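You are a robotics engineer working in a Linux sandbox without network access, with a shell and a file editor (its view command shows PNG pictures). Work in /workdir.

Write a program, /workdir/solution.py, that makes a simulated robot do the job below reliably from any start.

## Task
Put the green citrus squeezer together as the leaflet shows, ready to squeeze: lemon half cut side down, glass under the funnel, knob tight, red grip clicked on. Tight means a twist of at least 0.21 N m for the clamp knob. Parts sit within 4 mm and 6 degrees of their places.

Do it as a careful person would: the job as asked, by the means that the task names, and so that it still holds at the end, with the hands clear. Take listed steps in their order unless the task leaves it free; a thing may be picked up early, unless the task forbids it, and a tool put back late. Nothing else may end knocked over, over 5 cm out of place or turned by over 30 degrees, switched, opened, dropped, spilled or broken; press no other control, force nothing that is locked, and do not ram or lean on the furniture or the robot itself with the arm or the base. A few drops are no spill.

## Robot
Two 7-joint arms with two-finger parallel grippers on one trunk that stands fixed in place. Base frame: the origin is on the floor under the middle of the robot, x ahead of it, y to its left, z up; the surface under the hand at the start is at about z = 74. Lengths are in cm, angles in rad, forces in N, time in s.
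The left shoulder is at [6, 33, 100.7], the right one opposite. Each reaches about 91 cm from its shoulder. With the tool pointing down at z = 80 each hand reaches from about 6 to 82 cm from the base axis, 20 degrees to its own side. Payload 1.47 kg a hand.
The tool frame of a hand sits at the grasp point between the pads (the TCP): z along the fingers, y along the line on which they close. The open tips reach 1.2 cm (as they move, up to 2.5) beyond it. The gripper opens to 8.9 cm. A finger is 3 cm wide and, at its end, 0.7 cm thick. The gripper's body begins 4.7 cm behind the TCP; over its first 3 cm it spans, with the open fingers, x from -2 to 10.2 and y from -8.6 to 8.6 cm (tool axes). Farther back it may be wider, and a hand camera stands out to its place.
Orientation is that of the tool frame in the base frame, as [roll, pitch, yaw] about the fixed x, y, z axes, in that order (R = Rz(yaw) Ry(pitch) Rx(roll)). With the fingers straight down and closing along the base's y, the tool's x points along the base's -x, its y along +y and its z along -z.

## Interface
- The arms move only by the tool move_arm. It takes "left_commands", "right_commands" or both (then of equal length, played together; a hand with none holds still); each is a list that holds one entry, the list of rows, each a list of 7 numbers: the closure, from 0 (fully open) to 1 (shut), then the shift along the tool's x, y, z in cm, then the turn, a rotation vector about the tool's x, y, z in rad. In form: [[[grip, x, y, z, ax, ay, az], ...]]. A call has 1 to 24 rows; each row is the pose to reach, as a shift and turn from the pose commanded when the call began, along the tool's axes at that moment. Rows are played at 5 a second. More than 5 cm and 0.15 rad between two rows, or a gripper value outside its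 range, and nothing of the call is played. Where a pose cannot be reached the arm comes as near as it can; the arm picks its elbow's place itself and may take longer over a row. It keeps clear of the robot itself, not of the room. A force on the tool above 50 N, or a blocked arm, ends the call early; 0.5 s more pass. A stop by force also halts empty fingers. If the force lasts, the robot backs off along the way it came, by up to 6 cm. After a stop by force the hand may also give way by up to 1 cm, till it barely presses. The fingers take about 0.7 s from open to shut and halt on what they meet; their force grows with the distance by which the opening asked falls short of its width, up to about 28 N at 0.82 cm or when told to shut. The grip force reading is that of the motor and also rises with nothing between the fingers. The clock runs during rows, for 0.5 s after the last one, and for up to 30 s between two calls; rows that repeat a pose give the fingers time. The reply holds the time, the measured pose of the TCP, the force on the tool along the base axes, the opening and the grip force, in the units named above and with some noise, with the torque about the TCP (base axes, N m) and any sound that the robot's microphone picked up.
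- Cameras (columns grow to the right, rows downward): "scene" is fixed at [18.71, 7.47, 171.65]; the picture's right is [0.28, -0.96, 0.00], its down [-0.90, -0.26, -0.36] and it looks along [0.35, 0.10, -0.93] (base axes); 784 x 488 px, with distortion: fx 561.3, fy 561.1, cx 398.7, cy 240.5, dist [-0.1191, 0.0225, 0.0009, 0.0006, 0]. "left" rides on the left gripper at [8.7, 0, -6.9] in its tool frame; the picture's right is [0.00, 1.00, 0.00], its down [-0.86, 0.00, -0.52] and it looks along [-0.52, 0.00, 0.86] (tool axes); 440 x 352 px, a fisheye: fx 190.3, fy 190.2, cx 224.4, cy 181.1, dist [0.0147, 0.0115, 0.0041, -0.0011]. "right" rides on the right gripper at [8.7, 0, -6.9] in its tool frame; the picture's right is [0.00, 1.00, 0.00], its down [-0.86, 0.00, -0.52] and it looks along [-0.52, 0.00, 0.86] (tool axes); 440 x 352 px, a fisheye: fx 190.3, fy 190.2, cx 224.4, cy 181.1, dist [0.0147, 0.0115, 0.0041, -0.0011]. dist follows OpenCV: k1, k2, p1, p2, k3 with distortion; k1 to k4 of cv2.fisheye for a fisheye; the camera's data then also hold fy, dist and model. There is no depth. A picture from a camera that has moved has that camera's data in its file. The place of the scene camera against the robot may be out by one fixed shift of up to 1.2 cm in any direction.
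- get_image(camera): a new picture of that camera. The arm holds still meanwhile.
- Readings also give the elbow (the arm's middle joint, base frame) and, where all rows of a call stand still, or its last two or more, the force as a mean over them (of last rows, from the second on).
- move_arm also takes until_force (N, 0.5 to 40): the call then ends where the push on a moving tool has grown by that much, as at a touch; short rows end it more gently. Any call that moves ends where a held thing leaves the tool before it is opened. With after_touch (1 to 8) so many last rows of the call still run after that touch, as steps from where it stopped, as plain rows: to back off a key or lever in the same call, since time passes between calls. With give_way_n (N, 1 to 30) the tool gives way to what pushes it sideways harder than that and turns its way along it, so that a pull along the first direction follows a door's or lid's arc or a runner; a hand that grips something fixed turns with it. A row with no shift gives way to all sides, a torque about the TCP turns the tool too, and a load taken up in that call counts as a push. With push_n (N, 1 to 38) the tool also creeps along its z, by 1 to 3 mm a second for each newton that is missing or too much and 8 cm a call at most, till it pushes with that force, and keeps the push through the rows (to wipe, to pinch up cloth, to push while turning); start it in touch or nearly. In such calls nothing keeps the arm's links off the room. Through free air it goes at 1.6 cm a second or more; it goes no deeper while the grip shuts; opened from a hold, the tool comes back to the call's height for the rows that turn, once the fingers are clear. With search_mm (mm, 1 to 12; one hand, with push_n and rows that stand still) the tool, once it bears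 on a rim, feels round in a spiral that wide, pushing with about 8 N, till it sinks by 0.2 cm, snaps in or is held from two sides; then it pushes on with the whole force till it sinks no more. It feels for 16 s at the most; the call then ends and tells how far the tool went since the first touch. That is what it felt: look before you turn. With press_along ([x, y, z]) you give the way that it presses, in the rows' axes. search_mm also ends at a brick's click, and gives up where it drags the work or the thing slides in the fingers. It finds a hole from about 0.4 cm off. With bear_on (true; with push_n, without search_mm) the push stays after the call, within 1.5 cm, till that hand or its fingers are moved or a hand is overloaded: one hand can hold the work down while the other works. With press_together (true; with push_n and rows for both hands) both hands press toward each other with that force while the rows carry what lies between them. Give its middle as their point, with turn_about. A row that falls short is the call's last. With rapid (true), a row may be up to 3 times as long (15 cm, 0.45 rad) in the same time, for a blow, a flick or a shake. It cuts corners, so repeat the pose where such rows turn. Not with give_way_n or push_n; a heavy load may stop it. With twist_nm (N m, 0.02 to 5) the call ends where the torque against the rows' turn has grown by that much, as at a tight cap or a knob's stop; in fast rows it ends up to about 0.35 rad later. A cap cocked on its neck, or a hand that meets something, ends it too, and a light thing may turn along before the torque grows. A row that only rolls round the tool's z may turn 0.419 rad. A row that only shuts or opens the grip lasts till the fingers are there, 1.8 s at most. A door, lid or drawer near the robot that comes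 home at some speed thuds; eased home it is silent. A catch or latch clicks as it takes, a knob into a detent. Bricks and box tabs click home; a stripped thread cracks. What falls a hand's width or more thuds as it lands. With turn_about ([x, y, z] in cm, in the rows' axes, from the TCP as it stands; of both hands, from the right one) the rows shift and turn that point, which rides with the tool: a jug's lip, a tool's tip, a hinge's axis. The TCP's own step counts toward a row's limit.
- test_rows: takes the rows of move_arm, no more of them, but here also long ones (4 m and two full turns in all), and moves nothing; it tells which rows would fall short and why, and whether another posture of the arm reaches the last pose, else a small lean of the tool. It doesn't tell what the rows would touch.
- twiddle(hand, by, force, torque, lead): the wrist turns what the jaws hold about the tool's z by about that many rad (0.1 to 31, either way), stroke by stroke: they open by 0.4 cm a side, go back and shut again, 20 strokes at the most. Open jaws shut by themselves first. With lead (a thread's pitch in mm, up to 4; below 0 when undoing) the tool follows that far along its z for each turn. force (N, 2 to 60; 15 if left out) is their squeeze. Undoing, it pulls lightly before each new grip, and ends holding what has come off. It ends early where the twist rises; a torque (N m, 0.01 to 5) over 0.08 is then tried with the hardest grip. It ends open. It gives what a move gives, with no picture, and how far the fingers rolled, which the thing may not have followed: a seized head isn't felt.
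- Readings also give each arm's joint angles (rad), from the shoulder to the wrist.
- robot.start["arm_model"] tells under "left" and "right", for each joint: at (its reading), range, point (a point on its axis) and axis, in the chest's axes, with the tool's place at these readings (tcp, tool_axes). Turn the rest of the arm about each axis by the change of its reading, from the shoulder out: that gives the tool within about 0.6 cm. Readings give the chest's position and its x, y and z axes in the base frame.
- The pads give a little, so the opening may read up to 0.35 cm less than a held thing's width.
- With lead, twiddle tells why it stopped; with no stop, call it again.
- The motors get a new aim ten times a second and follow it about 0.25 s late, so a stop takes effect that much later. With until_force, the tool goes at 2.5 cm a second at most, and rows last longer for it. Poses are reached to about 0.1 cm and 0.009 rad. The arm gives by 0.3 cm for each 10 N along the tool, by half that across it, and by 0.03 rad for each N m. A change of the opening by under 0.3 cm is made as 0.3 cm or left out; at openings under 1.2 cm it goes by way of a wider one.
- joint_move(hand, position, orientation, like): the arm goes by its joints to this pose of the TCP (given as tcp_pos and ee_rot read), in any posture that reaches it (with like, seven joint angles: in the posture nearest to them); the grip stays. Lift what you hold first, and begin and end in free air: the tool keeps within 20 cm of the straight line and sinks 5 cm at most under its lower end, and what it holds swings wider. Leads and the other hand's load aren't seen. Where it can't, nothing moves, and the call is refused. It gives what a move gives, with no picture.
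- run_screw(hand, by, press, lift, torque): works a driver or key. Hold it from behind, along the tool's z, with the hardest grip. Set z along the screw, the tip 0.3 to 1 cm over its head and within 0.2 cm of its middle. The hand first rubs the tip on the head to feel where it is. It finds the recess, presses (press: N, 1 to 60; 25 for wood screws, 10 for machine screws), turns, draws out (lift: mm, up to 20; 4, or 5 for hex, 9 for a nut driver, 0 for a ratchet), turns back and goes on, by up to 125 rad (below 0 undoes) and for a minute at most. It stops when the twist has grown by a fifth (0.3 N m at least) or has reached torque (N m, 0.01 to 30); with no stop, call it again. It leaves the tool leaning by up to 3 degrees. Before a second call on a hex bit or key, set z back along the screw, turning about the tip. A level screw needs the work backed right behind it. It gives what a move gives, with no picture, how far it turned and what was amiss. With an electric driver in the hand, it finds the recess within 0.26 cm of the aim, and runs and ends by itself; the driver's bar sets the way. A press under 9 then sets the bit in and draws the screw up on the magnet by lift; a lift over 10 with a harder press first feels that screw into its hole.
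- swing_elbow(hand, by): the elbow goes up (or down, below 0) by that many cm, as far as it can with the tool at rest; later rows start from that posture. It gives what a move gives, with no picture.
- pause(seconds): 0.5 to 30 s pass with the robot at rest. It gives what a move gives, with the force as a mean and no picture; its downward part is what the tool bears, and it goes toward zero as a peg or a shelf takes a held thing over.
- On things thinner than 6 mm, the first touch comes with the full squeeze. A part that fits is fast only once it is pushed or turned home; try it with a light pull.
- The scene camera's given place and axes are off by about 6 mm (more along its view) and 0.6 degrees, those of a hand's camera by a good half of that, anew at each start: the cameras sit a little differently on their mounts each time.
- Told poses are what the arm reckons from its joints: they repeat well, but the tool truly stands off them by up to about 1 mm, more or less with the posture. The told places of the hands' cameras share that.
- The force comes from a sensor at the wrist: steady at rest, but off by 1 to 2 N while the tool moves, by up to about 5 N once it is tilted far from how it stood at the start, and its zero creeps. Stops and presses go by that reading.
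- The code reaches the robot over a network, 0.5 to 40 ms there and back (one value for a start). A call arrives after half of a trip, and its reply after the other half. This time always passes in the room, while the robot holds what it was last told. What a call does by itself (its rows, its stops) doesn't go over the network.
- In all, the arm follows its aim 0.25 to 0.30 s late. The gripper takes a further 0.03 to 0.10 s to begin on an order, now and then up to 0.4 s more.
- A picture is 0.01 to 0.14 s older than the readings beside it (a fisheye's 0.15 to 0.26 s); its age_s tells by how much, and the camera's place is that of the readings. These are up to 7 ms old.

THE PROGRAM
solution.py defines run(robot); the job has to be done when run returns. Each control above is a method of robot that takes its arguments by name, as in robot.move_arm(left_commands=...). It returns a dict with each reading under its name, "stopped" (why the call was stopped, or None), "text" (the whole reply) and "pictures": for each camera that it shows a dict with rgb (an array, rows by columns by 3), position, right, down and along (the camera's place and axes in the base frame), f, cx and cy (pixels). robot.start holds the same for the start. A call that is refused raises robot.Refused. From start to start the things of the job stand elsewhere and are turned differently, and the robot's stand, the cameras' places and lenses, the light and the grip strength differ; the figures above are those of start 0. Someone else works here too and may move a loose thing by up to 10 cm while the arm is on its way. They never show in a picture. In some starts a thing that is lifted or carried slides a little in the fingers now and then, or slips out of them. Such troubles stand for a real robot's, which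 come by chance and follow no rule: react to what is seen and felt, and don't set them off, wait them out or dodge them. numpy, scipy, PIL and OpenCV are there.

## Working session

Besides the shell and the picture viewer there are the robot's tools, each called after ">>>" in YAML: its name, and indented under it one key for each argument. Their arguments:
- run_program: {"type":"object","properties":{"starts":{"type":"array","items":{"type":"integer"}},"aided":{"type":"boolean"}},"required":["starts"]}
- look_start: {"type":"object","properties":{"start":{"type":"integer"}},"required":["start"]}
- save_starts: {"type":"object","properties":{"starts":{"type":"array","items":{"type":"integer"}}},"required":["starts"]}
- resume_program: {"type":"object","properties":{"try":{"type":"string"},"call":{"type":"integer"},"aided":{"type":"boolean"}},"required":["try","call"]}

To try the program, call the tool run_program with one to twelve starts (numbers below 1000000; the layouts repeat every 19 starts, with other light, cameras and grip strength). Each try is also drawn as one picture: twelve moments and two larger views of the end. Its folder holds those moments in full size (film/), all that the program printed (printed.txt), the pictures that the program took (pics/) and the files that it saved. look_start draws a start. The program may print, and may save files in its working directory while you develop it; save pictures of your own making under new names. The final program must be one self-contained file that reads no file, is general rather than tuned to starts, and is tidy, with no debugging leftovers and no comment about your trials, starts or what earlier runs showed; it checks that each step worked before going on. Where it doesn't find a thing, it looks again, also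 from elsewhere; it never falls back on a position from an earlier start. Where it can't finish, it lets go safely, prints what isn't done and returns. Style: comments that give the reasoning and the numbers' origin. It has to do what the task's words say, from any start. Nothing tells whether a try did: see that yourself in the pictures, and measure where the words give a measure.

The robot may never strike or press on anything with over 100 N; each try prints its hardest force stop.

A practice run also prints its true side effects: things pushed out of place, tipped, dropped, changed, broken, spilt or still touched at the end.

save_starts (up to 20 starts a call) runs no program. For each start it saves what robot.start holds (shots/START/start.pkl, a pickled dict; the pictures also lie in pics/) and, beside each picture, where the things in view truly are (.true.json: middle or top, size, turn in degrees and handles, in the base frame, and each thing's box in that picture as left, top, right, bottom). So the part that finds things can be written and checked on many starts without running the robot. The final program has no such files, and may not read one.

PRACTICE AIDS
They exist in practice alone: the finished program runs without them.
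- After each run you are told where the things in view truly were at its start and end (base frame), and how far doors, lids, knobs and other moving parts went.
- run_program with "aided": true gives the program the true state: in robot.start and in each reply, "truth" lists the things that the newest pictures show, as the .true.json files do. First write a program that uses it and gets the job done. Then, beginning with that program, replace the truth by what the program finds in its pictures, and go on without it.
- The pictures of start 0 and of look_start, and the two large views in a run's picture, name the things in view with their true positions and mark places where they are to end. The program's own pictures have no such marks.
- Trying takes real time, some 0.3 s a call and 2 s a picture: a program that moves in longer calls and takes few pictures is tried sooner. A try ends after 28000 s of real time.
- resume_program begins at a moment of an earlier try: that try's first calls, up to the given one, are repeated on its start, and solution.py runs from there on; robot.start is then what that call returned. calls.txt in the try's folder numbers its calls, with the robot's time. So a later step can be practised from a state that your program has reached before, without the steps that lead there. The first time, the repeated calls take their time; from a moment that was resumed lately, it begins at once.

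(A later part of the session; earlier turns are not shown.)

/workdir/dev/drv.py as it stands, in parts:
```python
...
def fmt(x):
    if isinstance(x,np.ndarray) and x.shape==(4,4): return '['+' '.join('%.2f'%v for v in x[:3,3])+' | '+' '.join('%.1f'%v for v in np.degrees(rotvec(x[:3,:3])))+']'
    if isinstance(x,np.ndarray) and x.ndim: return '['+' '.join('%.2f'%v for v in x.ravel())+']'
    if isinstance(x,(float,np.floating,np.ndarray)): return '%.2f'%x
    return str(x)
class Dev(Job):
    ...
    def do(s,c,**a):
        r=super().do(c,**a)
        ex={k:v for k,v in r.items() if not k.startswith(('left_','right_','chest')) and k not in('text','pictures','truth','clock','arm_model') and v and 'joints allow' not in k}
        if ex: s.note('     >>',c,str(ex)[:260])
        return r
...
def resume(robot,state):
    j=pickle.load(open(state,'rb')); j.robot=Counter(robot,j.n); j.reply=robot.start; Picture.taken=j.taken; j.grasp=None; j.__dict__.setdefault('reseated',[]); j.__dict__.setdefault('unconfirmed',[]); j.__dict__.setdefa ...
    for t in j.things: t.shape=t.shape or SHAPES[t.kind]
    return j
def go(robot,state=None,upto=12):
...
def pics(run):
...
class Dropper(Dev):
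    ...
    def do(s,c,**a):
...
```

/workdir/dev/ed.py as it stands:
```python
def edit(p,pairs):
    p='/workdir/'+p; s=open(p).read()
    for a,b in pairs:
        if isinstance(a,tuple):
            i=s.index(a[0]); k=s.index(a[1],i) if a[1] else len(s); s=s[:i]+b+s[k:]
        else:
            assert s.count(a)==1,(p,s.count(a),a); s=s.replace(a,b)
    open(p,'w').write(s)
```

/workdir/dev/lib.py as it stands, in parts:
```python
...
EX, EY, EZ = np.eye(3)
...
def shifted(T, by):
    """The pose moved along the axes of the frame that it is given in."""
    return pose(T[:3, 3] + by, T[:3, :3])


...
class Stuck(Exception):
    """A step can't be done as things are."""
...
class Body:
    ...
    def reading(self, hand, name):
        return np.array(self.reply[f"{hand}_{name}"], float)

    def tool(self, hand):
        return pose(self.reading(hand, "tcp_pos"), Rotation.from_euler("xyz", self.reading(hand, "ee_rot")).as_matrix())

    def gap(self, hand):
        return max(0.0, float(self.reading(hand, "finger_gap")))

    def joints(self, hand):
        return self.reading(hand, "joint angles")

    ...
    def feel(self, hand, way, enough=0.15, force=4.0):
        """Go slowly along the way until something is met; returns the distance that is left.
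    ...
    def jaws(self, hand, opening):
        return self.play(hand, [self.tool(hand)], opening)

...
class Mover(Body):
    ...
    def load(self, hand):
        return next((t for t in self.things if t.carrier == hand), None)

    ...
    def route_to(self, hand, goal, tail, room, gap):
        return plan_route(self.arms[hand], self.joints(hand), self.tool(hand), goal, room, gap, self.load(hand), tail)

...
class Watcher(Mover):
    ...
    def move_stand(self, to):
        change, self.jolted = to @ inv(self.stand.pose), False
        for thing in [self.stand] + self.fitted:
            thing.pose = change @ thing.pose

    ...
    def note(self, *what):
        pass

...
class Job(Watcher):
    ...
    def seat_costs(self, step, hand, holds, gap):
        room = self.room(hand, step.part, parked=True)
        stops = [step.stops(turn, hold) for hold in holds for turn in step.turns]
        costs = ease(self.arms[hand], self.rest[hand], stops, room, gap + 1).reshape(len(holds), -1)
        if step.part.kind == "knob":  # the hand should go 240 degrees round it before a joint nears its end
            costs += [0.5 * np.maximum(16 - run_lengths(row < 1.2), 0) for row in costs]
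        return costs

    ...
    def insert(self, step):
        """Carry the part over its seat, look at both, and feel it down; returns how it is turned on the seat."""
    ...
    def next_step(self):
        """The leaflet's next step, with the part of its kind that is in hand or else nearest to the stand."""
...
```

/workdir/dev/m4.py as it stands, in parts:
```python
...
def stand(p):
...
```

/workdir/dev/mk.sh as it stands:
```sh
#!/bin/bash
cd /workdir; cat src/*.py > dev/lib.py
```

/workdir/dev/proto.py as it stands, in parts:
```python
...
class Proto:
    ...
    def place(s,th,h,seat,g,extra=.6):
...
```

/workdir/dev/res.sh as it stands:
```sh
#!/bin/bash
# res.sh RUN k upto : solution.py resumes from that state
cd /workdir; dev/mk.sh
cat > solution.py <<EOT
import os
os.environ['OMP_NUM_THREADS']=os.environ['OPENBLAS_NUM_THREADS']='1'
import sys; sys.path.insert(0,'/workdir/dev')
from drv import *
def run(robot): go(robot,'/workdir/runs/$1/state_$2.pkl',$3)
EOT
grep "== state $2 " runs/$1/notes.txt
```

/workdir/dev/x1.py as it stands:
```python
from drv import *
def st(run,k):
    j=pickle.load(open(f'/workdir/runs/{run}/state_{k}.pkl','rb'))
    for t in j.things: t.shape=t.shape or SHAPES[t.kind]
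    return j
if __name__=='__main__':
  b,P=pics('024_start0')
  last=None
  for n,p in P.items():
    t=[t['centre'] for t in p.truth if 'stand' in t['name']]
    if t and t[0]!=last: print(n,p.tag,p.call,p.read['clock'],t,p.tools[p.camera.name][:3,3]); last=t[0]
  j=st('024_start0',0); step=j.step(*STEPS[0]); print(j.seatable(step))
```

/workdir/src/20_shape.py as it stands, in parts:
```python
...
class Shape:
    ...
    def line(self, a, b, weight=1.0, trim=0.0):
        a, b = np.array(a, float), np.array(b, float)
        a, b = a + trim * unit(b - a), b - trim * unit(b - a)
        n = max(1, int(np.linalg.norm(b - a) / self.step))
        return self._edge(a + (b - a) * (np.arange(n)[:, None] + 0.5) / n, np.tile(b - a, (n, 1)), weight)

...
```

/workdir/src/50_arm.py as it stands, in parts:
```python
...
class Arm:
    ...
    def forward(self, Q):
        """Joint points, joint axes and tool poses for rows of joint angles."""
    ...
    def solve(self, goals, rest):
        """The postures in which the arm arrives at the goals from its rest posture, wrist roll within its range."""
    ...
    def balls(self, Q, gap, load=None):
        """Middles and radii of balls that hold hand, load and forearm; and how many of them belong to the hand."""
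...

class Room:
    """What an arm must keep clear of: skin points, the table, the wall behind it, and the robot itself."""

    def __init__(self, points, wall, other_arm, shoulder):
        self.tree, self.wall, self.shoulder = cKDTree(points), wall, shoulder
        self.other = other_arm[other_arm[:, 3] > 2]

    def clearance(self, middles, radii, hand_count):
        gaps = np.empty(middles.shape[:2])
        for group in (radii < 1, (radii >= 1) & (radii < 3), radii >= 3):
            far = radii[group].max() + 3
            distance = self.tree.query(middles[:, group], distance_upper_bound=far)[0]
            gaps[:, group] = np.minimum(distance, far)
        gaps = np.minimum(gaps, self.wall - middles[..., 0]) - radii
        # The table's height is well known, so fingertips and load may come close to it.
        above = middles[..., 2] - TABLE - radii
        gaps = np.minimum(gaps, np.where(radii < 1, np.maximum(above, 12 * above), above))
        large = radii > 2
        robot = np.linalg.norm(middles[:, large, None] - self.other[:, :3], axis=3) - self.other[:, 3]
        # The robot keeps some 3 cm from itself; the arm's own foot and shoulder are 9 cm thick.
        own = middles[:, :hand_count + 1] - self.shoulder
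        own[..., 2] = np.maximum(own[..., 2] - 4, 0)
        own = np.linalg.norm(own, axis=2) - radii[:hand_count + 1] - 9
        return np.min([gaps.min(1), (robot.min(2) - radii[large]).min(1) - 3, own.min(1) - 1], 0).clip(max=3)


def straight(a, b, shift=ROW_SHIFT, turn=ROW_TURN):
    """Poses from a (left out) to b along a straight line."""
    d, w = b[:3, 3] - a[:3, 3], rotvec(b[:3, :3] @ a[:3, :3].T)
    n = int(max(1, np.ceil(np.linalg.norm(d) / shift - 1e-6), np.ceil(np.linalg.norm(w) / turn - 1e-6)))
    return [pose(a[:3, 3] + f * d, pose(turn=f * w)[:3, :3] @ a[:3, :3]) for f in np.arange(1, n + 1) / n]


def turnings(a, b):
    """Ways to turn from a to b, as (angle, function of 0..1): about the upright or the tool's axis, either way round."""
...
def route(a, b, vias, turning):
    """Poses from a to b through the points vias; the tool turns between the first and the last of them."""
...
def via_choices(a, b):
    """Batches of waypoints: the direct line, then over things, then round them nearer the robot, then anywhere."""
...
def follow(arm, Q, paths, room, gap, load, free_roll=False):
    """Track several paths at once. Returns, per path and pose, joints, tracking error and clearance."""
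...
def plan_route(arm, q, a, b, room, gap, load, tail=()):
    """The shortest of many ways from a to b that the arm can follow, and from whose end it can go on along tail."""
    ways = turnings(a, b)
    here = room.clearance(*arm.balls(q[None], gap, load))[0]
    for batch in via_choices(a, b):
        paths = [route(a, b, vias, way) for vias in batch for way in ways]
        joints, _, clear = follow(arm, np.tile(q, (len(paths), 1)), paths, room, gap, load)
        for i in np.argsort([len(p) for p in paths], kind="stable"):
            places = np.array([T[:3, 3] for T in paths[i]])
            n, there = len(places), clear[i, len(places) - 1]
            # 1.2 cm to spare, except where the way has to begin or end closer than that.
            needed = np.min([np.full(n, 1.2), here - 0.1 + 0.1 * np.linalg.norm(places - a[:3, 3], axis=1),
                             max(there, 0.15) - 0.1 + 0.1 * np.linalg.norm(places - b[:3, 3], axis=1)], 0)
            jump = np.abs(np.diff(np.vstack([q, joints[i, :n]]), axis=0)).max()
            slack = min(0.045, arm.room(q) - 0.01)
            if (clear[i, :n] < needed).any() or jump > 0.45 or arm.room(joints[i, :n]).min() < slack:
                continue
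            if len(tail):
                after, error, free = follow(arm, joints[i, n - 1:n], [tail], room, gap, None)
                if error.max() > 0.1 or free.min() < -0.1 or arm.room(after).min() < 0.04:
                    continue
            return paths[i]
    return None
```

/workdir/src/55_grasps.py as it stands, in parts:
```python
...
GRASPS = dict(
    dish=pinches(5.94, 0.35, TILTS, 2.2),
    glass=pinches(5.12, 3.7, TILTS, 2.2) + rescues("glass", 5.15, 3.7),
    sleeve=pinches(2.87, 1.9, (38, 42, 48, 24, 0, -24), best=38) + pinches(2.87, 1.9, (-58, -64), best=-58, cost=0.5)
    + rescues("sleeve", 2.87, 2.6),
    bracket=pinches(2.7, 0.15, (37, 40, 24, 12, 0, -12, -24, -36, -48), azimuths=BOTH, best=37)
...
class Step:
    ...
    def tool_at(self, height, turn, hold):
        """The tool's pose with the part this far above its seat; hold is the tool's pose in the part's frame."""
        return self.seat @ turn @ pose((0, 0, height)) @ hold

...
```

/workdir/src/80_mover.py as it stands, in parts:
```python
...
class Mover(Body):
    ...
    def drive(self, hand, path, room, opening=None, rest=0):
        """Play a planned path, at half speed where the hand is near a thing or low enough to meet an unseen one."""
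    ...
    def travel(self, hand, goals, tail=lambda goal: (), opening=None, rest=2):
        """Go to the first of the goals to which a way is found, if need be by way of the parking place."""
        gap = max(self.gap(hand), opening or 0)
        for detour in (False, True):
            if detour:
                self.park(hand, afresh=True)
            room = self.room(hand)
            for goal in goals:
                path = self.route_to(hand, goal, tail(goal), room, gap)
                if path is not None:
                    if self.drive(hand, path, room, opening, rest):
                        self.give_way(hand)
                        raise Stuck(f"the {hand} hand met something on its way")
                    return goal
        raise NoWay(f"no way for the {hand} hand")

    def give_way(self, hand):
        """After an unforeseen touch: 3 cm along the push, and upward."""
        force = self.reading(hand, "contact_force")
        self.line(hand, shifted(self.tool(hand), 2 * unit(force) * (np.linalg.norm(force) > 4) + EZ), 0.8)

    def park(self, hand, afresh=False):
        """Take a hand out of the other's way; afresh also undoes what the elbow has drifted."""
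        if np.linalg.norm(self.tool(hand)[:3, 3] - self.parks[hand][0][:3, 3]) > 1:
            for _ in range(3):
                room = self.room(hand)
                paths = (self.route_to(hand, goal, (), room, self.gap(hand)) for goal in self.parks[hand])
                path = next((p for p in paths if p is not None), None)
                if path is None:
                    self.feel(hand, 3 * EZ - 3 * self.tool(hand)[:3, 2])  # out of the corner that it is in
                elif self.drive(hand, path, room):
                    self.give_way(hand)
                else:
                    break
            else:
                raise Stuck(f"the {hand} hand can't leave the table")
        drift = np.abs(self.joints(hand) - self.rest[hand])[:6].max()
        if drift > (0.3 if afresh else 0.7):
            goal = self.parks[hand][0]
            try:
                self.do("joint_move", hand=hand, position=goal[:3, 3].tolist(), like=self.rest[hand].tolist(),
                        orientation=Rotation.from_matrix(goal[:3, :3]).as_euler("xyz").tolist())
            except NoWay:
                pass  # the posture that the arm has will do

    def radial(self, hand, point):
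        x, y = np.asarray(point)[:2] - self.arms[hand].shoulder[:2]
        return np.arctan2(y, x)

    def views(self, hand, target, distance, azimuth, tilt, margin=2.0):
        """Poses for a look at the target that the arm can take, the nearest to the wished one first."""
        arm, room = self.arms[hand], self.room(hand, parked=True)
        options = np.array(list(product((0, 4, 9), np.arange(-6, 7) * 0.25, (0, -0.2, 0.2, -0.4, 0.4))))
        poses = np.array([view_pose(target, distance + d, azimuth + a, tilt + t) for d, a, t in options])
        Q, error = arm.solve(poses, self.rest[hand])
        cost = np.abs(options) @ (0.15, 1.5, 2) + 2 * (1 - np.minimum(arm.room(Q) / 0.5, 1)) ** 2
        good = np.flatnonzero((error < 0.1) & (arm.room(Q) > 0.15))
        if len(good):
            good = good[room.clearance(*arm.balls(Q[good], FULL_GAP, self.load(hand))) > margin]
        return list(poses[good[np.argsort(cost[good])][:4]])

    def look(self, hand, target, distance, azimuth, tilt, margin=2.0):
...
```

```bash
cd /workdir; cat > solution.py <<'EOT'
import os
os.environ['OMP_NUM_THREADS']=os.environ['OPENBLAS_NUM_THREADS']='1'
import sys; sys.path.insert(0,'/workdir/dev')
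from drv import *
def run(robot):
    j=resume(robot,'/workdir/runs/045_start100/state_0.pkl'); h='right'; j.closure[h]=1.0
    j.stand=j.stand
    print('tool in stand',fmt(inv(j.stand.pose)@j.tool(h)),fmt(j.joints(h)))
    robot.get_image(camera='scene'); robot.get_image(camera='right')
    f=lambda: print('%.2f/%.1f'%(j.gap(h),j.reading(h,'gripper_force')),fmt(j.reading(h,'contact_force')),fmt(j.reading(h,'moment')),fmt(j.tool(h)[:3,3]),j.reply['stopped'])
    f()
    for o in (5.6,6.0,6.4,6.8,7.2):
        j.jaws(h,o); f()
EOT
```

```text
(no output)
```

>>> resume_program:
  try: "045_start100"
  call: 86

```text
start 100: the program ran to its end; ended at 235 s after 7 calls; force stops 1, the hardest at 50 N; side effects: none; picture: runs/046_start100/film.png
truly, at the start (base frame, cm): squeezer stand middle [55.5, 7.0, 85.8], turned -1.0 degrees; drip dish middle [38.6, 15.3, 74.7], turned 151.0 degrees; juice glass middle [38.3, 4.3, 76.8], turned 176.0 degrees; spacer sleeve middle [63.9, -5.6, 76.4], turned -36.0 degrees; spacer sleeve middle [67.7, 5.4, 76.4], turned -52.0 degrees; funnel bracket middle [49.8, 36.4, 74.9], turned -102.0 degrees; juice funnel middle [60.1, 22.8, 76.2], turned 78.0 degrees; round strainer middle [35.6, -11.8, 74.8], turned 139.0 degrees; small lemon half middle [38.7, -21.8, 75.7], turned 167.0 degrees; squeezer head middle [53.5, -16.2, 78.1], turned 85.0 degrees; lever rod middle [57.8, -28.2, 74.7], turned 81.0 degrees; clamp knob middle [36.1, -2.7, 75.0], turned -116.0 degrees; lever grip middle [69.9, -18.2, 75.2], turned -104.0 degrees
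truly, at the end (base frame, cm): squeezer stand middle [49.3, 9.4, 85.8], turned 1.0 degrees; drip dish middle [49.3, 7.8, 76.1], turned -43.0 degrees; juice glass middle [38.3, 4.3, 76.8], turned 176.0 degrees; spacer sleeve middle [63.9, -5.6, 76.4], turned -36.0 degrees; spacer sleeve middle [67.7, 5.4, 76.4], turned -52.0 degrees; funnel bracket middle [49.8, 36.4, 74.9], turned -102.0 degrees; juice funnel middle [60.1, 22.8, 76.2], turned 78.0 degrees; round strainer middle [35.6, -11.8, 74.8], turned 139.0 degrees; small lemon half middle [38.7, -21.8, 75.7], turned 167.0 degrees; squeezer head middle [53.5, -16.2, 78.1], turned 85.0 degrees; lever rod middle [57.8, -28.2, 74.7], turned 81.0 degrees; clamp knob middle [36.1, -2.7, 75.0], turned -116.0 degrees; lever grip middle [69.9, -18.2, 75.2], turned -104.0 degrees; mill paddle middle [40.2, 56.0, 78.7], turned -90.0 degrees; crank knob middle [41.2, 45.5, 75.6], turned -90.0 degrees; thumb nut middle [50.2, 52.0, 74.6], turned -90.0 degrees
tool in stand [6.32 0.00 3.91 | 46.8 -173.6 0.0] [0.61 0.66 0.17 1.69 -0.14 0.81 -1.28]
5.92/28.2 [-0.40 -0.10 1.90] [0.03 -0.09 0.00] [49.33 7.81 77.94] None
5.92/17.3 [0.20 0.30 0.50] [-0.03 -0.02 0.00] [49.32 7.79 77.94] stopped in row 1 (right hand): the force on the tool passed its limit at 50 N (the readings are from after the stop); the commanded pose is now the measured one
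6.01/0.2 [0.20 0.10 -0.20] [-0.02 0.03 0.01] [49.30 7.77 77.90] None
6.40/0.1 [0.10 0.20 0.00] [-0.03 0.02 0.01] [49.30 7.77 77.90] None
6.80/0.2 [0.00 0.20 -0.10] [-0.02 0.01 0.01] [49.30 7.77 77.90] None
7.20/0.1 [0.10 0.20 -0.10] [-0.03 0.02 0.01] [49.30 7.77 77.90] None
```

```bash
cd /workdir; ls runs/046_start100/pics; python3 - <<'EOF'
import sys; sys.path.insert(0,'dev')
import glob,cv2,numpy as np
f=sorted(glob.glob('runs/046_start100/pics/*right.png'))[-1]
a=cv2.imread(f)[130:330,100:350]
g=sorted(glob.glob('runs/045_start100/pics/*.png')); print(g[22:30])
b=cv2.imread(g[20])[60:260,100:350]
cv2.imwrite('v/q.png',cv2.resize(np.hstack([a,b]),None,fx=3,fy=3,interpolation=cv2.INTER_CUBIC))
EOF
```

```text
111_scene.json
111_scene.png
112_right.json
112_right.png
['runs/045_start100/pics/077_right.png', 'runs/045_start100/pics/079_right.png', 'runs/045_start100/pics/083_right.png', 'runs/045_start100/pics/090_right.png', 'runs/045_start100/pics/092_right.png', 'runs/045_start100/pics/101_right.png', 'runs/045_start100/pics/113_right.png', 'runs/045_start100/pics/118_right.png']
```

View /workdir/v/q.png

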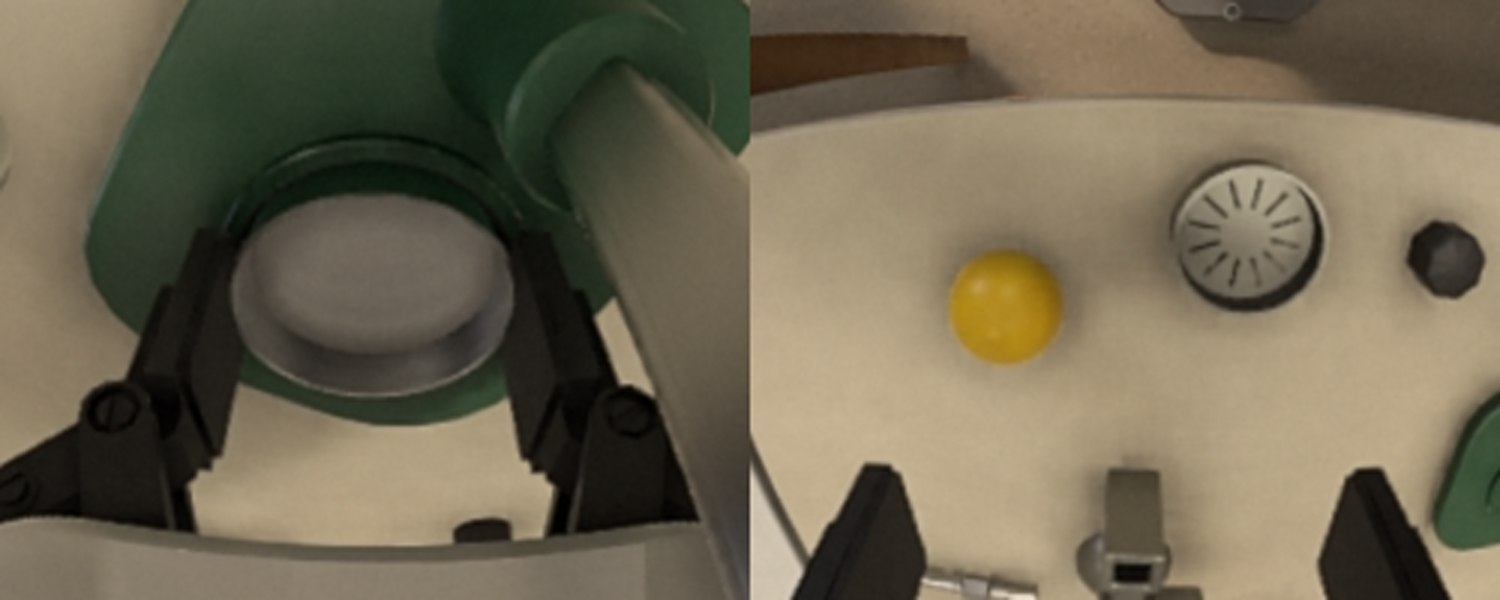

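```bash
cd /workdir; sed -i 's/dish=pinches(5.94, 0.35, TILTS, 2.2)/dish=pinches(5.94, 0.52, TILTS, 2.2)/' src/55_grasps.py; dev/mk.sh; cat > dev/p1.py <<'EOF'
"""why no way: p1.py run state pic"""
import sys
from x1 import *
def setup(run,k,n):
    j=st(run,k); b,P=pics(run); p=P[n]; j.reply=p.read; j.note=lambda *a:None
    h=p.camera.name; ld=p.loads[0]
    part=min((t for t in j.loose if t.kind==ld.kind),key=lambda t:np.linalg.norm(t.middle-j.tool(h)[:3,3])); part.pose,part.carrier=ld.pose,h
    stand=[t for t in p.things if t.kind=='stand'][0]; j.move_stand(stand.pose)
    j.grasp=min(GRASPS[part.kind],key=lambda g:np.linalg.norm(g.at-inv(part.pose)))
    return j,j.next_step(),h
if __name__=='__main__':
    j,step,h=setup(sys.argv[1],int(sys.argv[2]),int(sys.argv[3])); part=step.part
    cost=j.seat_costs(step,h,[inv(part.pose)],j.grasp.width)[0]; print(fmt(cost)); arm=j.arms[h]; q=j.joints(h); print('q',fmt(q),'rest',fmt(j.rest[h]),'lim',fmt(arm.low),fmt(arm.high))
    room=j.room(h); gap=j.gap(h); a=j.tool(h)
    print('here',room.clearance(*arm.balls(q[None],gap,part)))
    for i in np.argsort(cost)[:6]:
        goal=step.tool_at(step.lead+1.5,step.turns[i],inv(part.pose)); down=(step.short+0.3-step.lead-1.5)*EZ
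        print(i,'%.2f'%cost[i],'Q',fmt(arm.solve(goal[None],j.rest[h])[0][0]),j.route_to(h,goal,straight(goal,shifted(goal,down)),room,gap) is not None,j.route_to(h,goal,(),room,gap) is not None)
        if i==np.argmin(cost):
            for batch in list(via_choices(a,goal))[:2]:
                paths=[route(a,goal,v,w) for v in batch for w in turnings(a,goal)]
                J,E,C=follow(arm,np.tile(q,(len(paths),1)),paths,room,gap,part)
                for m in range(min(len(paths),14)):
                    n=len(paths[m]); print('   ',n,'err %.2f'%E[m].max(),'clear min %.2f at %d end %.2f'%(C[m,:n].min(),C[m,:n].argmin(),C[m,n-1]),'room %.2f'%arm.room(J[m,:n]).min(),fmt(J[m,n-1]))
EOF
cd dev; export OMP_NUM_THREADS=1 OPENBLAS_NUM_THREADS=1; python3 p1.py 045_start105 4 44
```

```text
[inf inf 0.93 0.93 2.68 inf inf inf inf inf inf inf inf inf inf 2.72 2.78 inf inf inf 2.47 0.92 0.93 2.64]
q [-0.08 0.89 0.70 1.31 2.57 -1.15 1.19] rest [-0.16 -0.47 -0.28 2.15 -0.13 1.45 1.75] lim [-3.05 -2.02 -3.05 -0.05 -3.05 -1.66 -3.05] [3.05 2.06 3.05 3.16 3.05 3.11 3.05]
here [3.]
21 0.92 Q [0.32 0.52 0.35 1.50 -0.19 1.15 -0.08] False False
    15 err 6.35 clear min -9.00 at 0 end -9.00 room -0.10 [0.35 1.23 1.27 0.61 1.96 -1.60 3.03]
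    35 err 3.79 clear min -9.00 at 0 end -9.00 room -0.08 [0.32 1.25 1.42 0.63 1.84 -1.62 -2.91]
    17 err 5.89 clear min -9.00 at 0 end -9.00 room -0.16 [0.52 1.30 1.34 0.25 1.83 -1.64 2.98]
    37 err 4.65 clear min -9.00 at 0 end -9.00 room -0.12 [0.35 1.23 1.36 0.59 1.90 -1.61 -2.93]
    19 err 6.92 clear min -9.00 at 0 end -9.00 room -0.07 [0.48 1.27 1.39 0.34 1.79 -1.64 2.98]
    39 err 5.49 clear min -9.00 at 0 end -9.00 room -0.11 [0.49 1.27 1.32 0.30 1.88 -1.64 -3.03]
    16 err 6.23 clear min -9.00 at 0 end -9.00 room -0.11 [0.35 1.25 1.34 0.60 1.89 -1.61 3.03]
    36 err 3.94 clear min -9.00 at 0 end -9.00 room -0.10 [0.48 1.28 1.35 0.31 1.85 -1.64 -3.03]
    16 err 6.23 clear min -9.00 at 0 end -9.00 room -0.11 [0.35 1.25 1.34 0.60 1.89 -1.61 3.03]
    36 err 3.94 clear min -9.00 at 0 end -9.00 room -0.10 [0.48 1.28 1.35 0.31 1.85 -1.64 -3.03]
    15 err 6.35 clear min -9.00 at 0 end -9.00 room -0.10 [0.35 1.23 1.27 0.61 1.96 -1.60 3.03]
    35 err 3.79 clear min -9.00 at 0 end -9.00 room -0.08 [0.32 1.25 1.42 0.63 1.84 -1.62 -2.91]
    20 err 5.43 clear min -9.00 at 0 end -9.00 room -0.20 [0.39 1.27 1.37 0.51 1.84 -1.63 3.03]
    40 err 4.03 clear min -9.00 at 0 end -9.00 room -0.11 [0.49 1.28 1.34 0.30 1.86 -1.64 -3.03]
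    19 err 6.09 clear min -9.00 at 0 end -9.00 room -0.13 [0.50 1.30 1.33 0.28 1.84 -1.64 2.98]
    39 err 3.68 clear min -9.00 at 0 end -9.00 room -0.03 [0.30 1.25 1.46 0.68 1.81 -1.62 -2.89]
    16 err 6.44 clear min -9.00 at 0 end -9.00 room -0.09 [0.49 1.30 1.37 0.32 1.81 -1.64 2.98]
    36 err 3.99 clear min -9.00 at 0 end -9.00 room -0.11 [0.49 1.28 1.34 0.30 1.86 -1.64 -3.03]
    24 err 7.02 clear min -9.00 at 0 end -9.00 room -0.10 [0.35 1.24 1.42 0.61 1.81 -1.63 3.03]
    44 err 6.42 clear min -9.00 at 0 end -9.00 room -0.11 [0.49 1.27 1.32 0.30 1.88 -1.64 -3.03]
22 0.93 Q [0.32 0.52 0.35 1.50 -0.19 1.16 0.18] False False
2 0.93 Q [0.33 0.52 0.35 1.49 -0.19 1.17 1.23] False False
3 0.93 Q [0.33 0.53 0.35 1.48 -0.19 1.17 1.49] False False
20 2.47 Q [0.32 0.51 0.35 1.50 -0.19 1.15 -0.35] False False
23 2.64 Q [0.32 0.52 0.35 1.50 -0.19 1.16 0.44] False False
```

```bash
cd /workdir/dev; export OMP_NUM_THREADS=1 OPENBLAS_NUM_THREADS=1; sed -n '160,175p' ../runs/045_start105/calls.txt; python3 - <<'EOF'
from x1 import *
import glob,os
for run in ('045_start105','045_start102'):
    b,P=pics(run); last=None
    for n,p in P.items():
        q=np.array(p.read['left_joint angles']); s=q[5]<0.3
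        if s!=last or (s and n<46 and run[-1]=='5'): print(run,n,p.tag,p.call,p.camera.name,fmt(q),fmt(p.tools['left'][:3,3]),'tilt %.0f'%np.degrees(np.arccos(-p.tools['left'][2,2])))
        last=s
# how often is joint 6 small?
for d in sorted(glob.glob('/workdir/runs/03[3-8]_*')+glob.glob('/workdir/runs/045_*')):
    if not os.path.exists(d+'/pics.pkl'): continue
    out={h:[] for h in HANDS}
    with open(d+'/pics.pkl','rb') as f:
        while True:
            try: e=pickle.load(f)
            except EOFError: break
            for h in HANDS: out[h].append((e['read'][h+'_joint angles'][5],e['tag']))
    print(d[-12:],*['%s %.2f %s n<0.3:%d'%(h,*min(out[h]),sum(a<0.3 for a,_ in out[h])) for h in HANDS])
EOF
```

```text
160 368.8 s move_arm
161 369.7 s move_arm
162 369.8 s get_image
163 371.5 s move_arm
164 371.6 s get_image
165 377.5 s move_arm
166 386.8 s move_arm
167 390.4 s move_arm
168 391.8 s move_arm
169 392.7 s move_arm
170 394.7 s move_arm
171 401.6 s move_arm
172 406.9 s move_arm
173 410.7 s move_arm
174 410.7 s get_image
175 411.5 s move_arm
045_start105 1 survey 10 left [-0.09 -0.23 0.01 2.04 0.00 1.33 2.34] [46.93 36.42 105.13] tilt 0
045_start105 34 3bracket 127 left [0.75 0.44 -0.62 2.09 2.79 -0.04 0.76] [58.95 31.28 82.09] tilt 40
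045_start105 35 3bracket 133 left [0.61 0.64 -0.50 1.94 2.68 0.03 0.90] [63.19 31.82 77.16] tilt 40
045_start105 36 3bracket 135 left [0.56 0.54 -0.44 1.94 2.62 -0.06 0.91] [63.19 31.80 81.18] tilt 40
045_start105 37 3bracket 137 left [0.76 0.76 -0.05 0.87 2.65 -1.02 0.88] [61.42 -0.65 102.33] tilt 40
045_start105 38 3bracket 147 left [0.94 0.65 -0.18 1.42 2.51 -0.66 1.24] [58.24 -0.50 90.81] tilt 40
045_start105 39 4funnel 150 left [0.05 1.12 1.47 0.46 2.33 -1.67 -1.01] [55.83 8.76 103.64] tilt 30
045_start105 40 4funnel 152 left [-0.33 0.54 1.18 1.56 2.59 -0.89 0.09] [52.08 5.58 100.06] tilt 29
045_start105 41 4funnel 154 left [0.69 0.89 0.59 0.80 2.20 -1.50 1.51] [50.03 -3.72 100.05] tilt 28
045_start105 42 4funnel 156 left [-0.08 0.85 0.71 1.28 2.58 -1.20 1.18] [54.60 18.58 86.03] tilt 0
045_start105 43 4funnel 162 left [-0.07 0.94 0.67 1.33 2.54 -1.07 1.21] [54.73 18.44 79.42] tilt 0
045_start105 44 4funnel 164 left [-0.08 0.89 0.70 1.31 2.57 -1.15 1.19] [54.71 18.47 83.42] tilt 0
045_start105 45 4funnel 175 left [-0.57 1.15 1.31 1.39 2.11 -1.54 -2.69] [53.06 31.78 86.09] tilt 8
045_start102 1 survey 9 left [-0.22 -0.24 0.12 2.05 0.02 1.32 2.31] [46.94 36.45 105.11] tilt 0
045_start102 45 3bracket 157 left [0.88 0.51 -0.87 2.13 2.87 -0.19 1.02] [53.94 40.66 82.27] tilt 37
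045_start102 83 5strainer 333 left [0.12 0.11 -0.48 2.31 0.04 0.88 -0.13] [43.95 47.56 83.52] tilt 8
/033_start58 left 0.15 3bracket n<0.3:2 right 0.51 5strainer n<0.3:0
/033_start59 left -1.52 3bracket n<0.3:19 right 0.56 11grip n<0.3:0
/033_start60 left 0.64 survey n<0.3:0 right 0.68 survey n<0.3:0
/033_start61 left 0.62 survey n<0.3:0 right 0.63 survey n<0.3:0
/033_start62 left 0.64 survey n<0.3:0 right 0.63 survey n<0.3:0
/033_start63 left 0.63 survey n<0.3:0 right 0.61 survey n<0.3:0
/033_start64 left 0.07 3bracket n<0.3:5 right 0.69 survey n<0.3:0
/033_start65 left 0.60 survey n<0.3:0 right 0.62 survey n<0.3:0
/033_start66 left 0.64 survey n<0.3:0 right 0.67 survey n<0.3:0
/033_start75 left 0.64 survey n<0.3:0 right 0.64 survey n<0.3:0
/034_start60 left 0.62 drop funnel n<0.3:0 right 0.37 drop sleeve n<0.3:0
/034_start61 left 0.49 drop dish n<0.3:0 right 0.64 survey n<0.3:0
/034_start62 left 0.64 survey n<0.3:0 right 0.62 survey n<0.3:0
/034_start63 left 0.44 drop dish n<0.3:0 right 0.61 survey n<0.3:0
/035_start59 left 0.83 6lemon n<0.3:0 right 0.96 6lemon n<0.3:0
/036_start60 left 0.17 0dish n<0.3:4 right 0.10 2sleeve n<0.3:3
/037_start79 left 0.07 3bracket n<0.3:1 right 0.30 5strainer n<0.3:1
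/037_start80 left 0.26 3bracket n<0.3:1 right 0.63 survey n<0.3:0
/037_start81 left 0.03 3bracket n<0.3:3 right 0.62 survey n<0.3:0
/037_start82 left 0.32 7sleeve n<0.3:0 right 0.65 survey n<0.3:0
/037_start83 left -1.37 11grip n<0.3:6 right 0.70 survey n<0.3:0
/038_start84 left 0.54 10rod n<0.3:0 right 0.51 6lemon n<0.3:0
/038_start85 left 0.55 4funnel n<0.3:0 right 0.46 9knob n<0.3:0
/038_start87 left 0.41 0dish n<0.3:0 right 0.57 3bracket n<0.3:0
/038_start91 left 0.61 11grip n<0.3:0 right 0.55 10rod n<0.3:0
/038_start94 left 0.03 3bracket n<0.3:3 right 0.13 10rod n<0.3:2
/038_start98 left 0.01 3bracket n<0.3:1 right 0.41 11grip n<0.3:0
045_start100 left 0.57 9knob n<0.3:0 right 0.43 0dish n<0.3:0
045_start101 left 0.28 3bracket n<0.3:1 right 0.64 survey n<0.3:0
045_start102 left -1.63 4funnel n<0.3:38 right 0.67 survey n<0.3:0
045_start103 left 0.42 2sleeve n<0.3:0 right -1.52 10rod n<0.3:2
045_start104 left 0.57 0dish n<0.3:0 right 0.40 6lemon n<0.3:0
045_start105 left -1.67 4funnel n<0.3:32 right 0.61 survey n<0.3:0
```

```bash
cd /workdir; cat > /tmp/e.py <<'EOF'
import sys; sys.path.insert(0,'dev')
from ed import edit
s=open('src/80_mover.py').read()
a=s.index('    def park(self'); b=s.index('    def radial(')
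s=s[:a]+'''    def park(self, hand, afresh=False):
        """Take a hand out of the other's way; afresh also undoes what the elbow has drifted."""
        if np.linalg.norm(self.tool(hand)[:3, 3] - self.parks[hand][0][:3, 3]) > 1:
            for _ in range(5):
                room = self.room(hand)
                paths = (self.route_to(hand, goal, (), room, self.gap(hand)) for goal in self.parks[hand])
                path = next((p for p in paths if p is not None), None)
                if path is None and self.unwind(hand):
                    return
                if path is None:
                    self.feel(hand, 3 * EZ - 3 * self.tool(hand)[:3, 2])  # out of the corner that it is in
                elif self.drive(hand, path, room):
                    self.give_way(hand)
                else:
                    break
            else:
                raise Stuck(f"the {hand} hand can't leave the table")
        if np.abs(self.joints(hand) - self.rest[hand])[:6].max() > (0.3 if afresh else 0.7):
            self.unwind(hand)

    def unwind(self, hand):
        """Go by the joints to the rest posture, all at once or the upper ones first; returns whether that could be done.

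        A wrist that has come through its straight posture the wrong way round needs this. The robot takes such a
        move only in stretches, as it keeps the tool within 20 cm of a straight line.
        """
        arm, room, here, rest = self.arms[hand], self.room(hand), self.joints(hand), self.rest[hand]
        for first in ([], [0, 1, 2, 3], [1], [1, 3]):
            via = np.where(np.isin(range(7), first), rest, here)
            stops = [q for a, b in ((here, via), (via, rest))
                     for q in np.linspace(a, b, 1 + int(np.ceil(np.abs(b - a)[:6].max() / 0.8)))[1:]]
            way = np.vstack([np.linspace(a, b, 12) for a, b in zip([here] + stops, stops)])
            clear = room.clearance(*arm.balls(way, self.gap(hand), self.load(hand)))
            if clear.min() < min(2, max(clear[0] - 0.1, 1)):
                continue
            try:
                for q, goal in zip(stops, arm.forward(np.array(stops))[2]):
                    if self.do("joint_move", hand=hand, position=goal[:3, 3].tolist(), like=q.tolist(),
                               orientation=Rotation.from_matrix(goal[:3, :3]).as_euler("xyz").tolist())["stopped"]:
                        return False
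            except NoWay as e:
                self.note("UNWIND", str(e))
                return False
            return True
        return False

'''+s[b:]
open('src/80_mover.py','w').write(s)
edit('src/80_mover.py',[
('''        """Go to the first of the goals to which a way is found, if need be by way of the parking place."""
        gap = max(self.gap(hand), opening or 0)
        for detour in (False, True):
''','''        """Go to the first of the goals to which a way is found, if need be by way of the parking place."""
        gap = max(self.gap(hand), opening or 0)
        for detour in (True,) if bent_back(self.joints(hand)) and not self.load(hand) else (False, True):
'''),
])
edit('src/50_arm.py',[
('''class Room:''','''def bent_back(Q):
    """Whether the wrist is bent the wrong way, where its range is only half as wide."""
    return Q[..., 5] < 0


class Room:'''),
('''np.argsort([len(p) for p in paths], kind="stable")''','''np.argsort([len(p) for p in paths] + 50 * bent_back(joints[:, -1]), kind="stable")'''),
])
EOF
python3 /tmp/e.py; dev/res.sh 045_start105 4 5
```

```text
 147 p38     339 == state 4 call 147 cpu 38
```

>>> resume_program:
  try: "045_start105"
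  call: 147
  aided: true

```text
start 105: the program ran to its end; ended at 434 s after 41 calls; force stops 0; side effects: none; picture: runs/047_start105/film.png
truly, at the start (base frame, cm): squeezer stand middle [57.8, -0.5, 85.8], turned -90.0 degrees; drip dish middle [36.9, 18.1, 74.7], turned 149.0 degrees; juice glass middle [36.0, 28.0, 76.8], turned -3.0 degrees; spacer sleeve middle [58.6, 10.1, 76.4], turned -49.0 degrees; spacer sleeve middle [69.3, 12.1, 76.4], turned -23.0 degrees; funnel bracket middle [59.8, 31.4, 74.9], turned -82.0 degrees; juice funnel middle [54.5, 18.6, 76.2], turned 13.0 degrees; round strainer middle [42.4, -12.6, 74.8], turned 180.0 degrees; small lemon half middle [42.4, -24.1, 75.7], turned -34.0 degrees; squeezer head middle [54.0, -17.9, 78.1], turned -112.0 degrees; lever rod middle [68.5, -24.2, 74.7], turned 86.0 degrees; clamp knob middle [55.3, -29.1, 75.0], turned 169.0 degrees; lever grip middle [39.2, -0.2, 75.2], turned 70.0 degrees; crank knob middle [41.2, 45.5, 75.6], turned -90.0 degrees; crown nut middle [50.2, 45.5, 74.8], turned -90.0 degrees
truly, at the end (base frame, cm): squeezer stand middle [57.8, -0.5, 85.8], turned -90.0 degrees; drip dish middle [56.4, -0.7, 76.1], turned -17.0 degrees; juice glass middle [56.4, -0.5, 78.5], turned -109.0 degrees; spacer sleeve middle [62.5, -0.5, 81.2], turned -18.0 degrees; spacer sleeve middle [69.3, 12.1, 76.4], turned -23.0 degrees; funnel bracket middle [58.1, -0.5, 84.4], turned -90.0 degrees; juice funnel middle [56.3, -0.5, 84.2], turned 133.0 degrees; round strainer middle [42.4, -12.6, 74.8], turned 180.0 degrees; small lemon half middle [42.4, -24.1, 75.7], turned -34.0 degrees; squeezer head middle [54.0, -17.9, 78.1], turned -112.0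 degrees; lever rod middle [68.5, -24.2, 74.7], turned 86.0 degrees; clamp knob middle [55.3, -29.1, 75.0], turned 169.0 degrees; lever grip middle [39.2, -0.2, 75.2], turned 70.0 degrees; mill paddle middle [40.2, 56.0, 78.7], turned -90.0 degrees; crank knob middle [41.2, 45.5, 75.6], turned -90.0 degrees; thumb nut middle [50.2, 52.0, 74.6], turned -90.0 degrees
['strainer not fitted', 'lemon not fitted'] 434.2 cpu 4
```

```bash
cd /workdir; grep -v near runs/047_start105/notes.txt | cut -c1-220; sed -n '147,165p' runs/047_start105/calls.txt; cd dev;  python3 - <<'EOF'
from x1 import *
b,P=pics('047_start105')
for n,p in P.items(): print(n,p.camera.name,fmt(np.array(p.read['left_joint angles'])))
EOF
```

```text
 160 p41     369 restand 3 0.65 [-0.06 -0.03 0.00]
 161 p41     374 reach funnel left 7 8 [54.55 18.56 86.06] tilt 0.30 cost 0.92
 162 p42     374 hover funnel 0.58 [0.01 -0.03 -0.03 | 0.0 -0.0 -0.0]
 162 p42     374        true-mine [-0.12 0.11 0.06] yaw 13.0 tilt 0
 166 p42     382 closed funnel 7.06 27.70
 170 p44     385 hold 121.67 122.86 [0.01 -0.00 -0.03 | 0.0 0.1 0.0] [0.02 -0.00 -0.03]
 170 p44     385        true-mine [-0.06 0.06 0.11] yaw 13.0 tilt 0
 173 p45     393 hold 120.07 121.68 [-0.00 -0.00 0.02 | 0.0 0.1 0.0] [0.00 -0.00 0.02]
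 173 p45     393        true-mine [-0.01 0.01 0.08] yaw 133.0 tilt 0
 173 p45     393 stand 0.40 0.69 257.86 [0.11 -0.08 -0.01]
 176 p45     400      >> move_arm {'stopped': "stopped in row 21 (left hand): the force on the tool changed by as much as was asked; the commanded pose now lies on the row's line, as far along as the tool got", 'stopped 
 176 p45     400 lowered -0.10 [0.00 0.30 0.60]
 179 p46     403 seated 1 0.73 [0.01 0.11 -0.37] 1.31
 186 p48     424 seated 3 0.65 [0.15 -0.02 -0.02] 2.42
 186 p48     424        true-mine [0.07 0.11 -0.07] yaw 133.0 tilt 2 | stand true-mine [0.05 0.11 -0.30] yaw -90.0 tilt 0
 186 p48     424 == state 5 call 186 cpu 4
147 338.7 s get_image
148 344.0 s move_arm
149 345.6 s joint_move
150 347.2 s joint_move
151 348.7 s joint_move
152 350.3 s joint_move
153 354.7 s move_arm
154 354.7 s get_image
155 357.4 s move_arm
156 357.4 s get_image
157 362.9 s move_arm
158 368.3 s move_arm
159 369.2 s move_arm
160 369.2 s get_image
161 374.0 s move_arm
162 374.0 s get_image
163 374.8 s move_arm
164 380.1 s move_arm
165 380.8 s move_arm
39 left [0.21 0.36 0.06 1.55 0.51 1.24 1.46]
40 left [0.37 -0.09 0.13 2.23 0.32 0.55 2.59]
41 left [0.58 0.39 0.38 1.53 -0.67 1.32 -1.38]
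42 left [0.01 0.26 0.30 2.05 -0.10 0.84 -2.25]
43 left [0.02 0.39 0.28 2.09 -0.16 0.68 -2.22]
44 left [0.00 0.31 0.30 2.07 -0.12 0.78 -2.24]
45 left [0.49 0.49 0.13 1.50 -0.07 1.15 0.11]
46 left [0.49 0.49 0.13 1.51 -0.07 1.14 0.12]
47 left [0.48 0.18 -0.07 1.98 0.62 0.77 1.77]
48 left [0.52 0.20 0.26 1.96 -0.66 0.81 -1.74]
```

```bash
cd /workdir; head -12 dev/rec.py; cat > solution.py <<'EOT'
import os
os.environ['OMP_NUM_THREADS']=os.environ['OPENBLAS_NUM_THREADS']='1'
import sys; sys.path.insert(0,'/workdir/dev')
from drv import *
import lib
lib.bent_back=lambda Q: Q[...,5]<-9
def run(robot): go(robot,'/workdir/runs/045_start102/state_4.pkl',5)
EOT
cat dev/f1.py dev/f2.py
```

```text
from aid import *
class Counter:
    def __init__(s,r,n=0): s.r=r; s.n=n; s.start=r.start; s.Refused=r.Refused; s.truth=r.start.get('truth'); s.real=0
    def __getattr__(s,k):
        f=getattr(s.r,k)
        def g(**a):
            s.n+=1; t=time.time(); x=f(**a); s.real+=time.time()-t
            if 'truth' in x and k=='get_image': s.truth=x['truth']
            return x
        return g
def entry(b,p,tag=''):
    return dict(tag=tag,cam=p.camera.name,pic=p.data,read={k:v for k,v in b.reply.items() if k not in('pictures','arm_model','text','truth')},truth=b.robot.truth,things=[(t.kind,t.pose.copy(),t.carrier) for t in b.things if t.kind in SHAPES])
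"""fallen part detection on recorded pictures"""
import sys; sys.path.insert(0,'/workdir/dev')
from drv import *
cache={}
for arg in sys.argv[1:]:
    run,kind,n0,n1=arg.split(':')
    if run not in cache: cache={run:pics(run)}
    b,P=cache[run]; ps=[P[n] for n in range(int(n0),int(n1)+1)]
    known=[t for t in ps[-1].things if t.carrier is None]
    truth=[t for p in ps for t in p.truth or [] if NAMES.get(t['name'])==kind]
    views=[TopView(p) for p in ps]; t0=time.process_time()
    if kind!='sleeve': known=[t for t in known if t.kind!=kind]
    sc=find_parts([kind],views,known,True)
    for f,s in sc.items():
        v=hole_vote(f,ps,known) if kind=='knob' else 0
        print(arg,'%.2f'%s,fmt(f.middle),'tilt %.0f'%np.degrees(np.arccos(f.pose[2,2])),'dir %.0f'%np.degrees(np.arctan2(f.pose[1,2],f.pose[0,2])),'vote %.1f'%v,end=' ')
    print('| truth',{(tuple(t['centre']),t['yaw'],t['tilt']) for t in truth},'cpu %.1f'%(time.process_time()-t0),flush=True)
"""fallen part detection with overlay"""
import sys; sys.path.insert(0,'/workdir/dev')
from drv import *
cache={}; rows=[]
for arg in sys.argv[1:]:
    run,kind,n0,n1=arg.split(':')
    if run not in cache: cache={run:pics(run)}
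    b,P=cache[run]; ps=[P[n] for n in range(int(n0),int(n1)+1)]
    known=[t for t in ps[-1].things if t.carrier is None and (t.kind!=kind or kind=='sleeve')]
    views=[TopView(p) for p in ps]
    pl=spots(views,known)
    for f,s in find_parts([kind],views,known,True).items():
        sp=min(pl,key=lambda q:np.linalg.norm(q.middle-f.middle))
        print(arg,[round(fit(kind,r,sp,views,known)[0],2) for r in rests(kind)])
        w=np.argsort([-v.worth(f.middle,v.seen) for v in views])[:2]
        rows.append(np.hstack([show(ps[i],[f],half=5,n=260,dots=d) for i in w for d in(False,True)]))
cv2.imwrite('/workdir/v/q.png',np.vstack(rows))
```

>>> resume_program:
  try: "045_start102"
  call: 189
  aided: true

```text
start 102: the program ran to its end; ended at 579 s after 58 calls; force stops 0; side effects: none; picture: runs/048_start102/film.png
truly, at the start (base frame, cm): squeezer stand middle [65.0, 16.5, 85.8], turned 85.0 degrees; drip dish middle [36.9, 29.6, 74.7], turned 174.0 degrees; juice glass middle [37.5, 48.1, 76.8], turned -103.0 degrees; spacer sleeve middle [44.9, 11.3, 76.4], turned 56.0 degrees; spacer sleeve middle [67.1, 28.6, 76.4], turned 8.0 degrees; funnel bracket middle [61.7, 46.0, 74.9], turned 125.0 degrees; juice funnel middle [46.8, 28.6, 76.2], turned 89.0 degrees; round strainer middle [46.3, 3.1, 74.8], turned -107.0 degrees; small lemon half middle [69.1, 0.3, 75.7], turned -122.0 degrees; squeezer head middle [36.6, -20.4, 78.1], turned 24.0 degrees; lever rod middle [56.2, -8.1, 74.7], turned 71.0 degrees; clamp knob middle [39.0, -8.3, 75.0], turned 64.0 degrees; lever grip middle [45.7, -6.7, 75.2], turned -60.0 degrees; crank knob middle [41.2, 60.5, 75.6], turned -90.0 degrees; crown nut middle [50.2, 60.5, 74.8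], turned -90.0 degrees
truly, at the end (base frame, cm): squeezer stand middle [58.6, 21.9, 85.8], turned 88.0 degrees; drip dish middle [60.1, 21.8, 76.1], turned -174.0 degrees; juice glass middle [60.0, 21.8, 78.5], turned 75.0 degrees; spacer sleeve middle [44.9, 11.3, 76.4], turned 56.0 degrees; spacer sleeve middle [53.9, 22.1, 81.2], turned 5.0 degrees; funnel bracket middle [58.3, 21.9, 84.4], turned 88.0 degrees; juice funnel middle [60.1, 21.8, 84.3], turned -124.0 degrees; round strainer middle [46.3, 3.1, 74.8], turned -107.0 degrees; small lemon half middle [69.1, 0.3, 75.7], turned -122.0 degrees; squeezer head middle [36.6, -20.4, 78.1], turned 24.0 degrees; lever rod middle [56.2, -8.1, 74.7], turned 71.0 degrees; clamp knob middle [39.0, -8.3, 75.0], turned 64.0 degrees; lever grip middle [45.7, -6.7, 75.2], turned -60.0 degrees; crank knob middle [41.2, 60.5, 75.6], turned -90.0 degrees; crown nut middle [50.2, 60.5, 74.8], turned -90.0 degrees; mill paddle middle [40.2, 71.0, 78.7], turned -90.0 degrees
213 4funnel no way for the left hand None []
['strainer not fitted', 'lemon not fitted'] 578.9 cpu 18
```

```bash
cd /workdir; grep -v "near\|true-mine" runs/048_start102/notes.txt | cut -c1-220; sed -n '205,225p' runs/048_start102/calls.txt; cd dev; export OMP_NUM_THREADS=1 OPENBLAS_NUM_THREADS=1; python3 - <<'EOF'
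from x1 import *
b,P=pics('048_start102')
for n,p in P.items(): print(n,p.camera.name,fmt(np.array(p.read['left_joint angles'])))
EOF
```

```text
 195 p52     460 restand 3 0.65 [0.09 0.01 0.00]
 198 p52     475 reach funnel left 7 16 [46.81 28.58 85.91] tilt 0.18 cost 0.87
 199 p53     475 hover funnel 0.65 [0.04 -0.00 -0.03 | -0.0 -0.0 -0.0]
 203 p53     483 closed funnel 6.99 27.80
 207 p55     486 hold 107.38 107.39 [0.00 0.00 -0.00 | 0.0 0.1 -0.0] [0.01 -0.00 -0.00]
 209 p55     492 UNWIND joint_move was refused: it found no way there; nothing moved
 213 p55     504 UNWIND joint_move was refused: it found no way there; nothing moved
 213 p55     504 TROUBLE no way for the left hand None []
 216 p55     523      >> move_arm {'stopped': "stopped in row 16 (left hand): the force on the tool changed by as much as was asked; the commanded pose now lies on the row's line, as far along as the tool got", 'stopped 
 219 p55     528 reach funnel left 7 8 [51.96 45.97 85.96] tilt 0.23 cost 0.87
 220 p56     528 hover funnel 0.55 [-0.03 -0.06 -0.02 | 0.0 0.0 -0.0]
 224 p56     536 closed funnel 6.99 27.80
 228 p58     539 hold 108.10 108.83 [0.01 -0.00 -0.02 | -0.0 0.1 0.0] [0.02 -0.00 -0.02]
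 230 p59     544 hold 115.32 116.21 [-0.01 -0.00 0.02 | 0.1 -0.1 0.0] [-0.01 -0.00 0.02]
 230 p59     544 stand 0.67 0.70 283.00 [-0.00 -0.08 0.01]
 233 p59     551      >> move_arm {'stopped': "stopped in row 21 (left hand): the force on the tool changed by as much as was asked; the commanded pose now lies on the row's line, as far along as the tool got", 'stopped 
 233 p59     551 lowered 0.01 [-0.70 0.00 0.10]
 236 p60     554 seated 1 0.70 [-0.26 -0.14 0.06] 6.02
 242 p62     569 seated 3 0.66 [-0.07 -0.07 0.06] 2.63
 242 p62     569 == state 5 call 242 cpu 17
205 484.4 s get_image
206 486.1 s move_arm
207 486.2 s get_image
208 492.0 s joint_move
209 497.4 s move_arm
210 502.4 s move_arm
211 504.4 s joint_move
212 514.7 s move_arm
213 518.9 s move_arm
214 522.7 s move_arm
215 523.6 s move_arm
216 525.6 s move_arm
217 527.9 s move_arm
218 527.9 s get_image
219 528.7 s move_arm
220 534.1 s move_arm
221 534.8 s move_arm
222 536.5 s move_arm
223 537.5 s move_arm
224 537.5 s get_image
225 539.3 s move_arm
50 left [2.44 -1.24 -1.35 1.12 2.17 -1.59 -0.84]
51 left [1.95 -0.70 -1.30 1.98 2.24 -0.96 0.46]
52 left [0.78 0.70 -0.34 1.07 2.86 -1.37 1.56]
53 left [-0.26 0.46 0.49 1.81 2.88 -0.93 -1.48]
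54 left [-0.28 0.58 0.53 1.87 2.75 -0.79 -1.38]
55 left [-0.32 0.51 0.58 1.85 2.79 -0.88 -1.41]
56 left [-0.69 0.74 0.70 1.47 2.63 -1.12 1.15]
57 left [-0.66 0.81 0.65 1.54 2.58 -0.98 1.20]
58 left [-0.68 0.77 0.68 1.50 2.62 -1.06 1.17]
59 left [0.04 1.10 0.75 0.59 2.48 -1.58 1.19]
60 left [0.05 1.13 0.78 0.52 2.45 -1.61 1.17]
61 left [-0.92 1.14 1.50 1.42 2.54 -1.09 -0.91]
62 left [0.02 1.00 0.78 0.69 2.42 -1.56 1.08]
```

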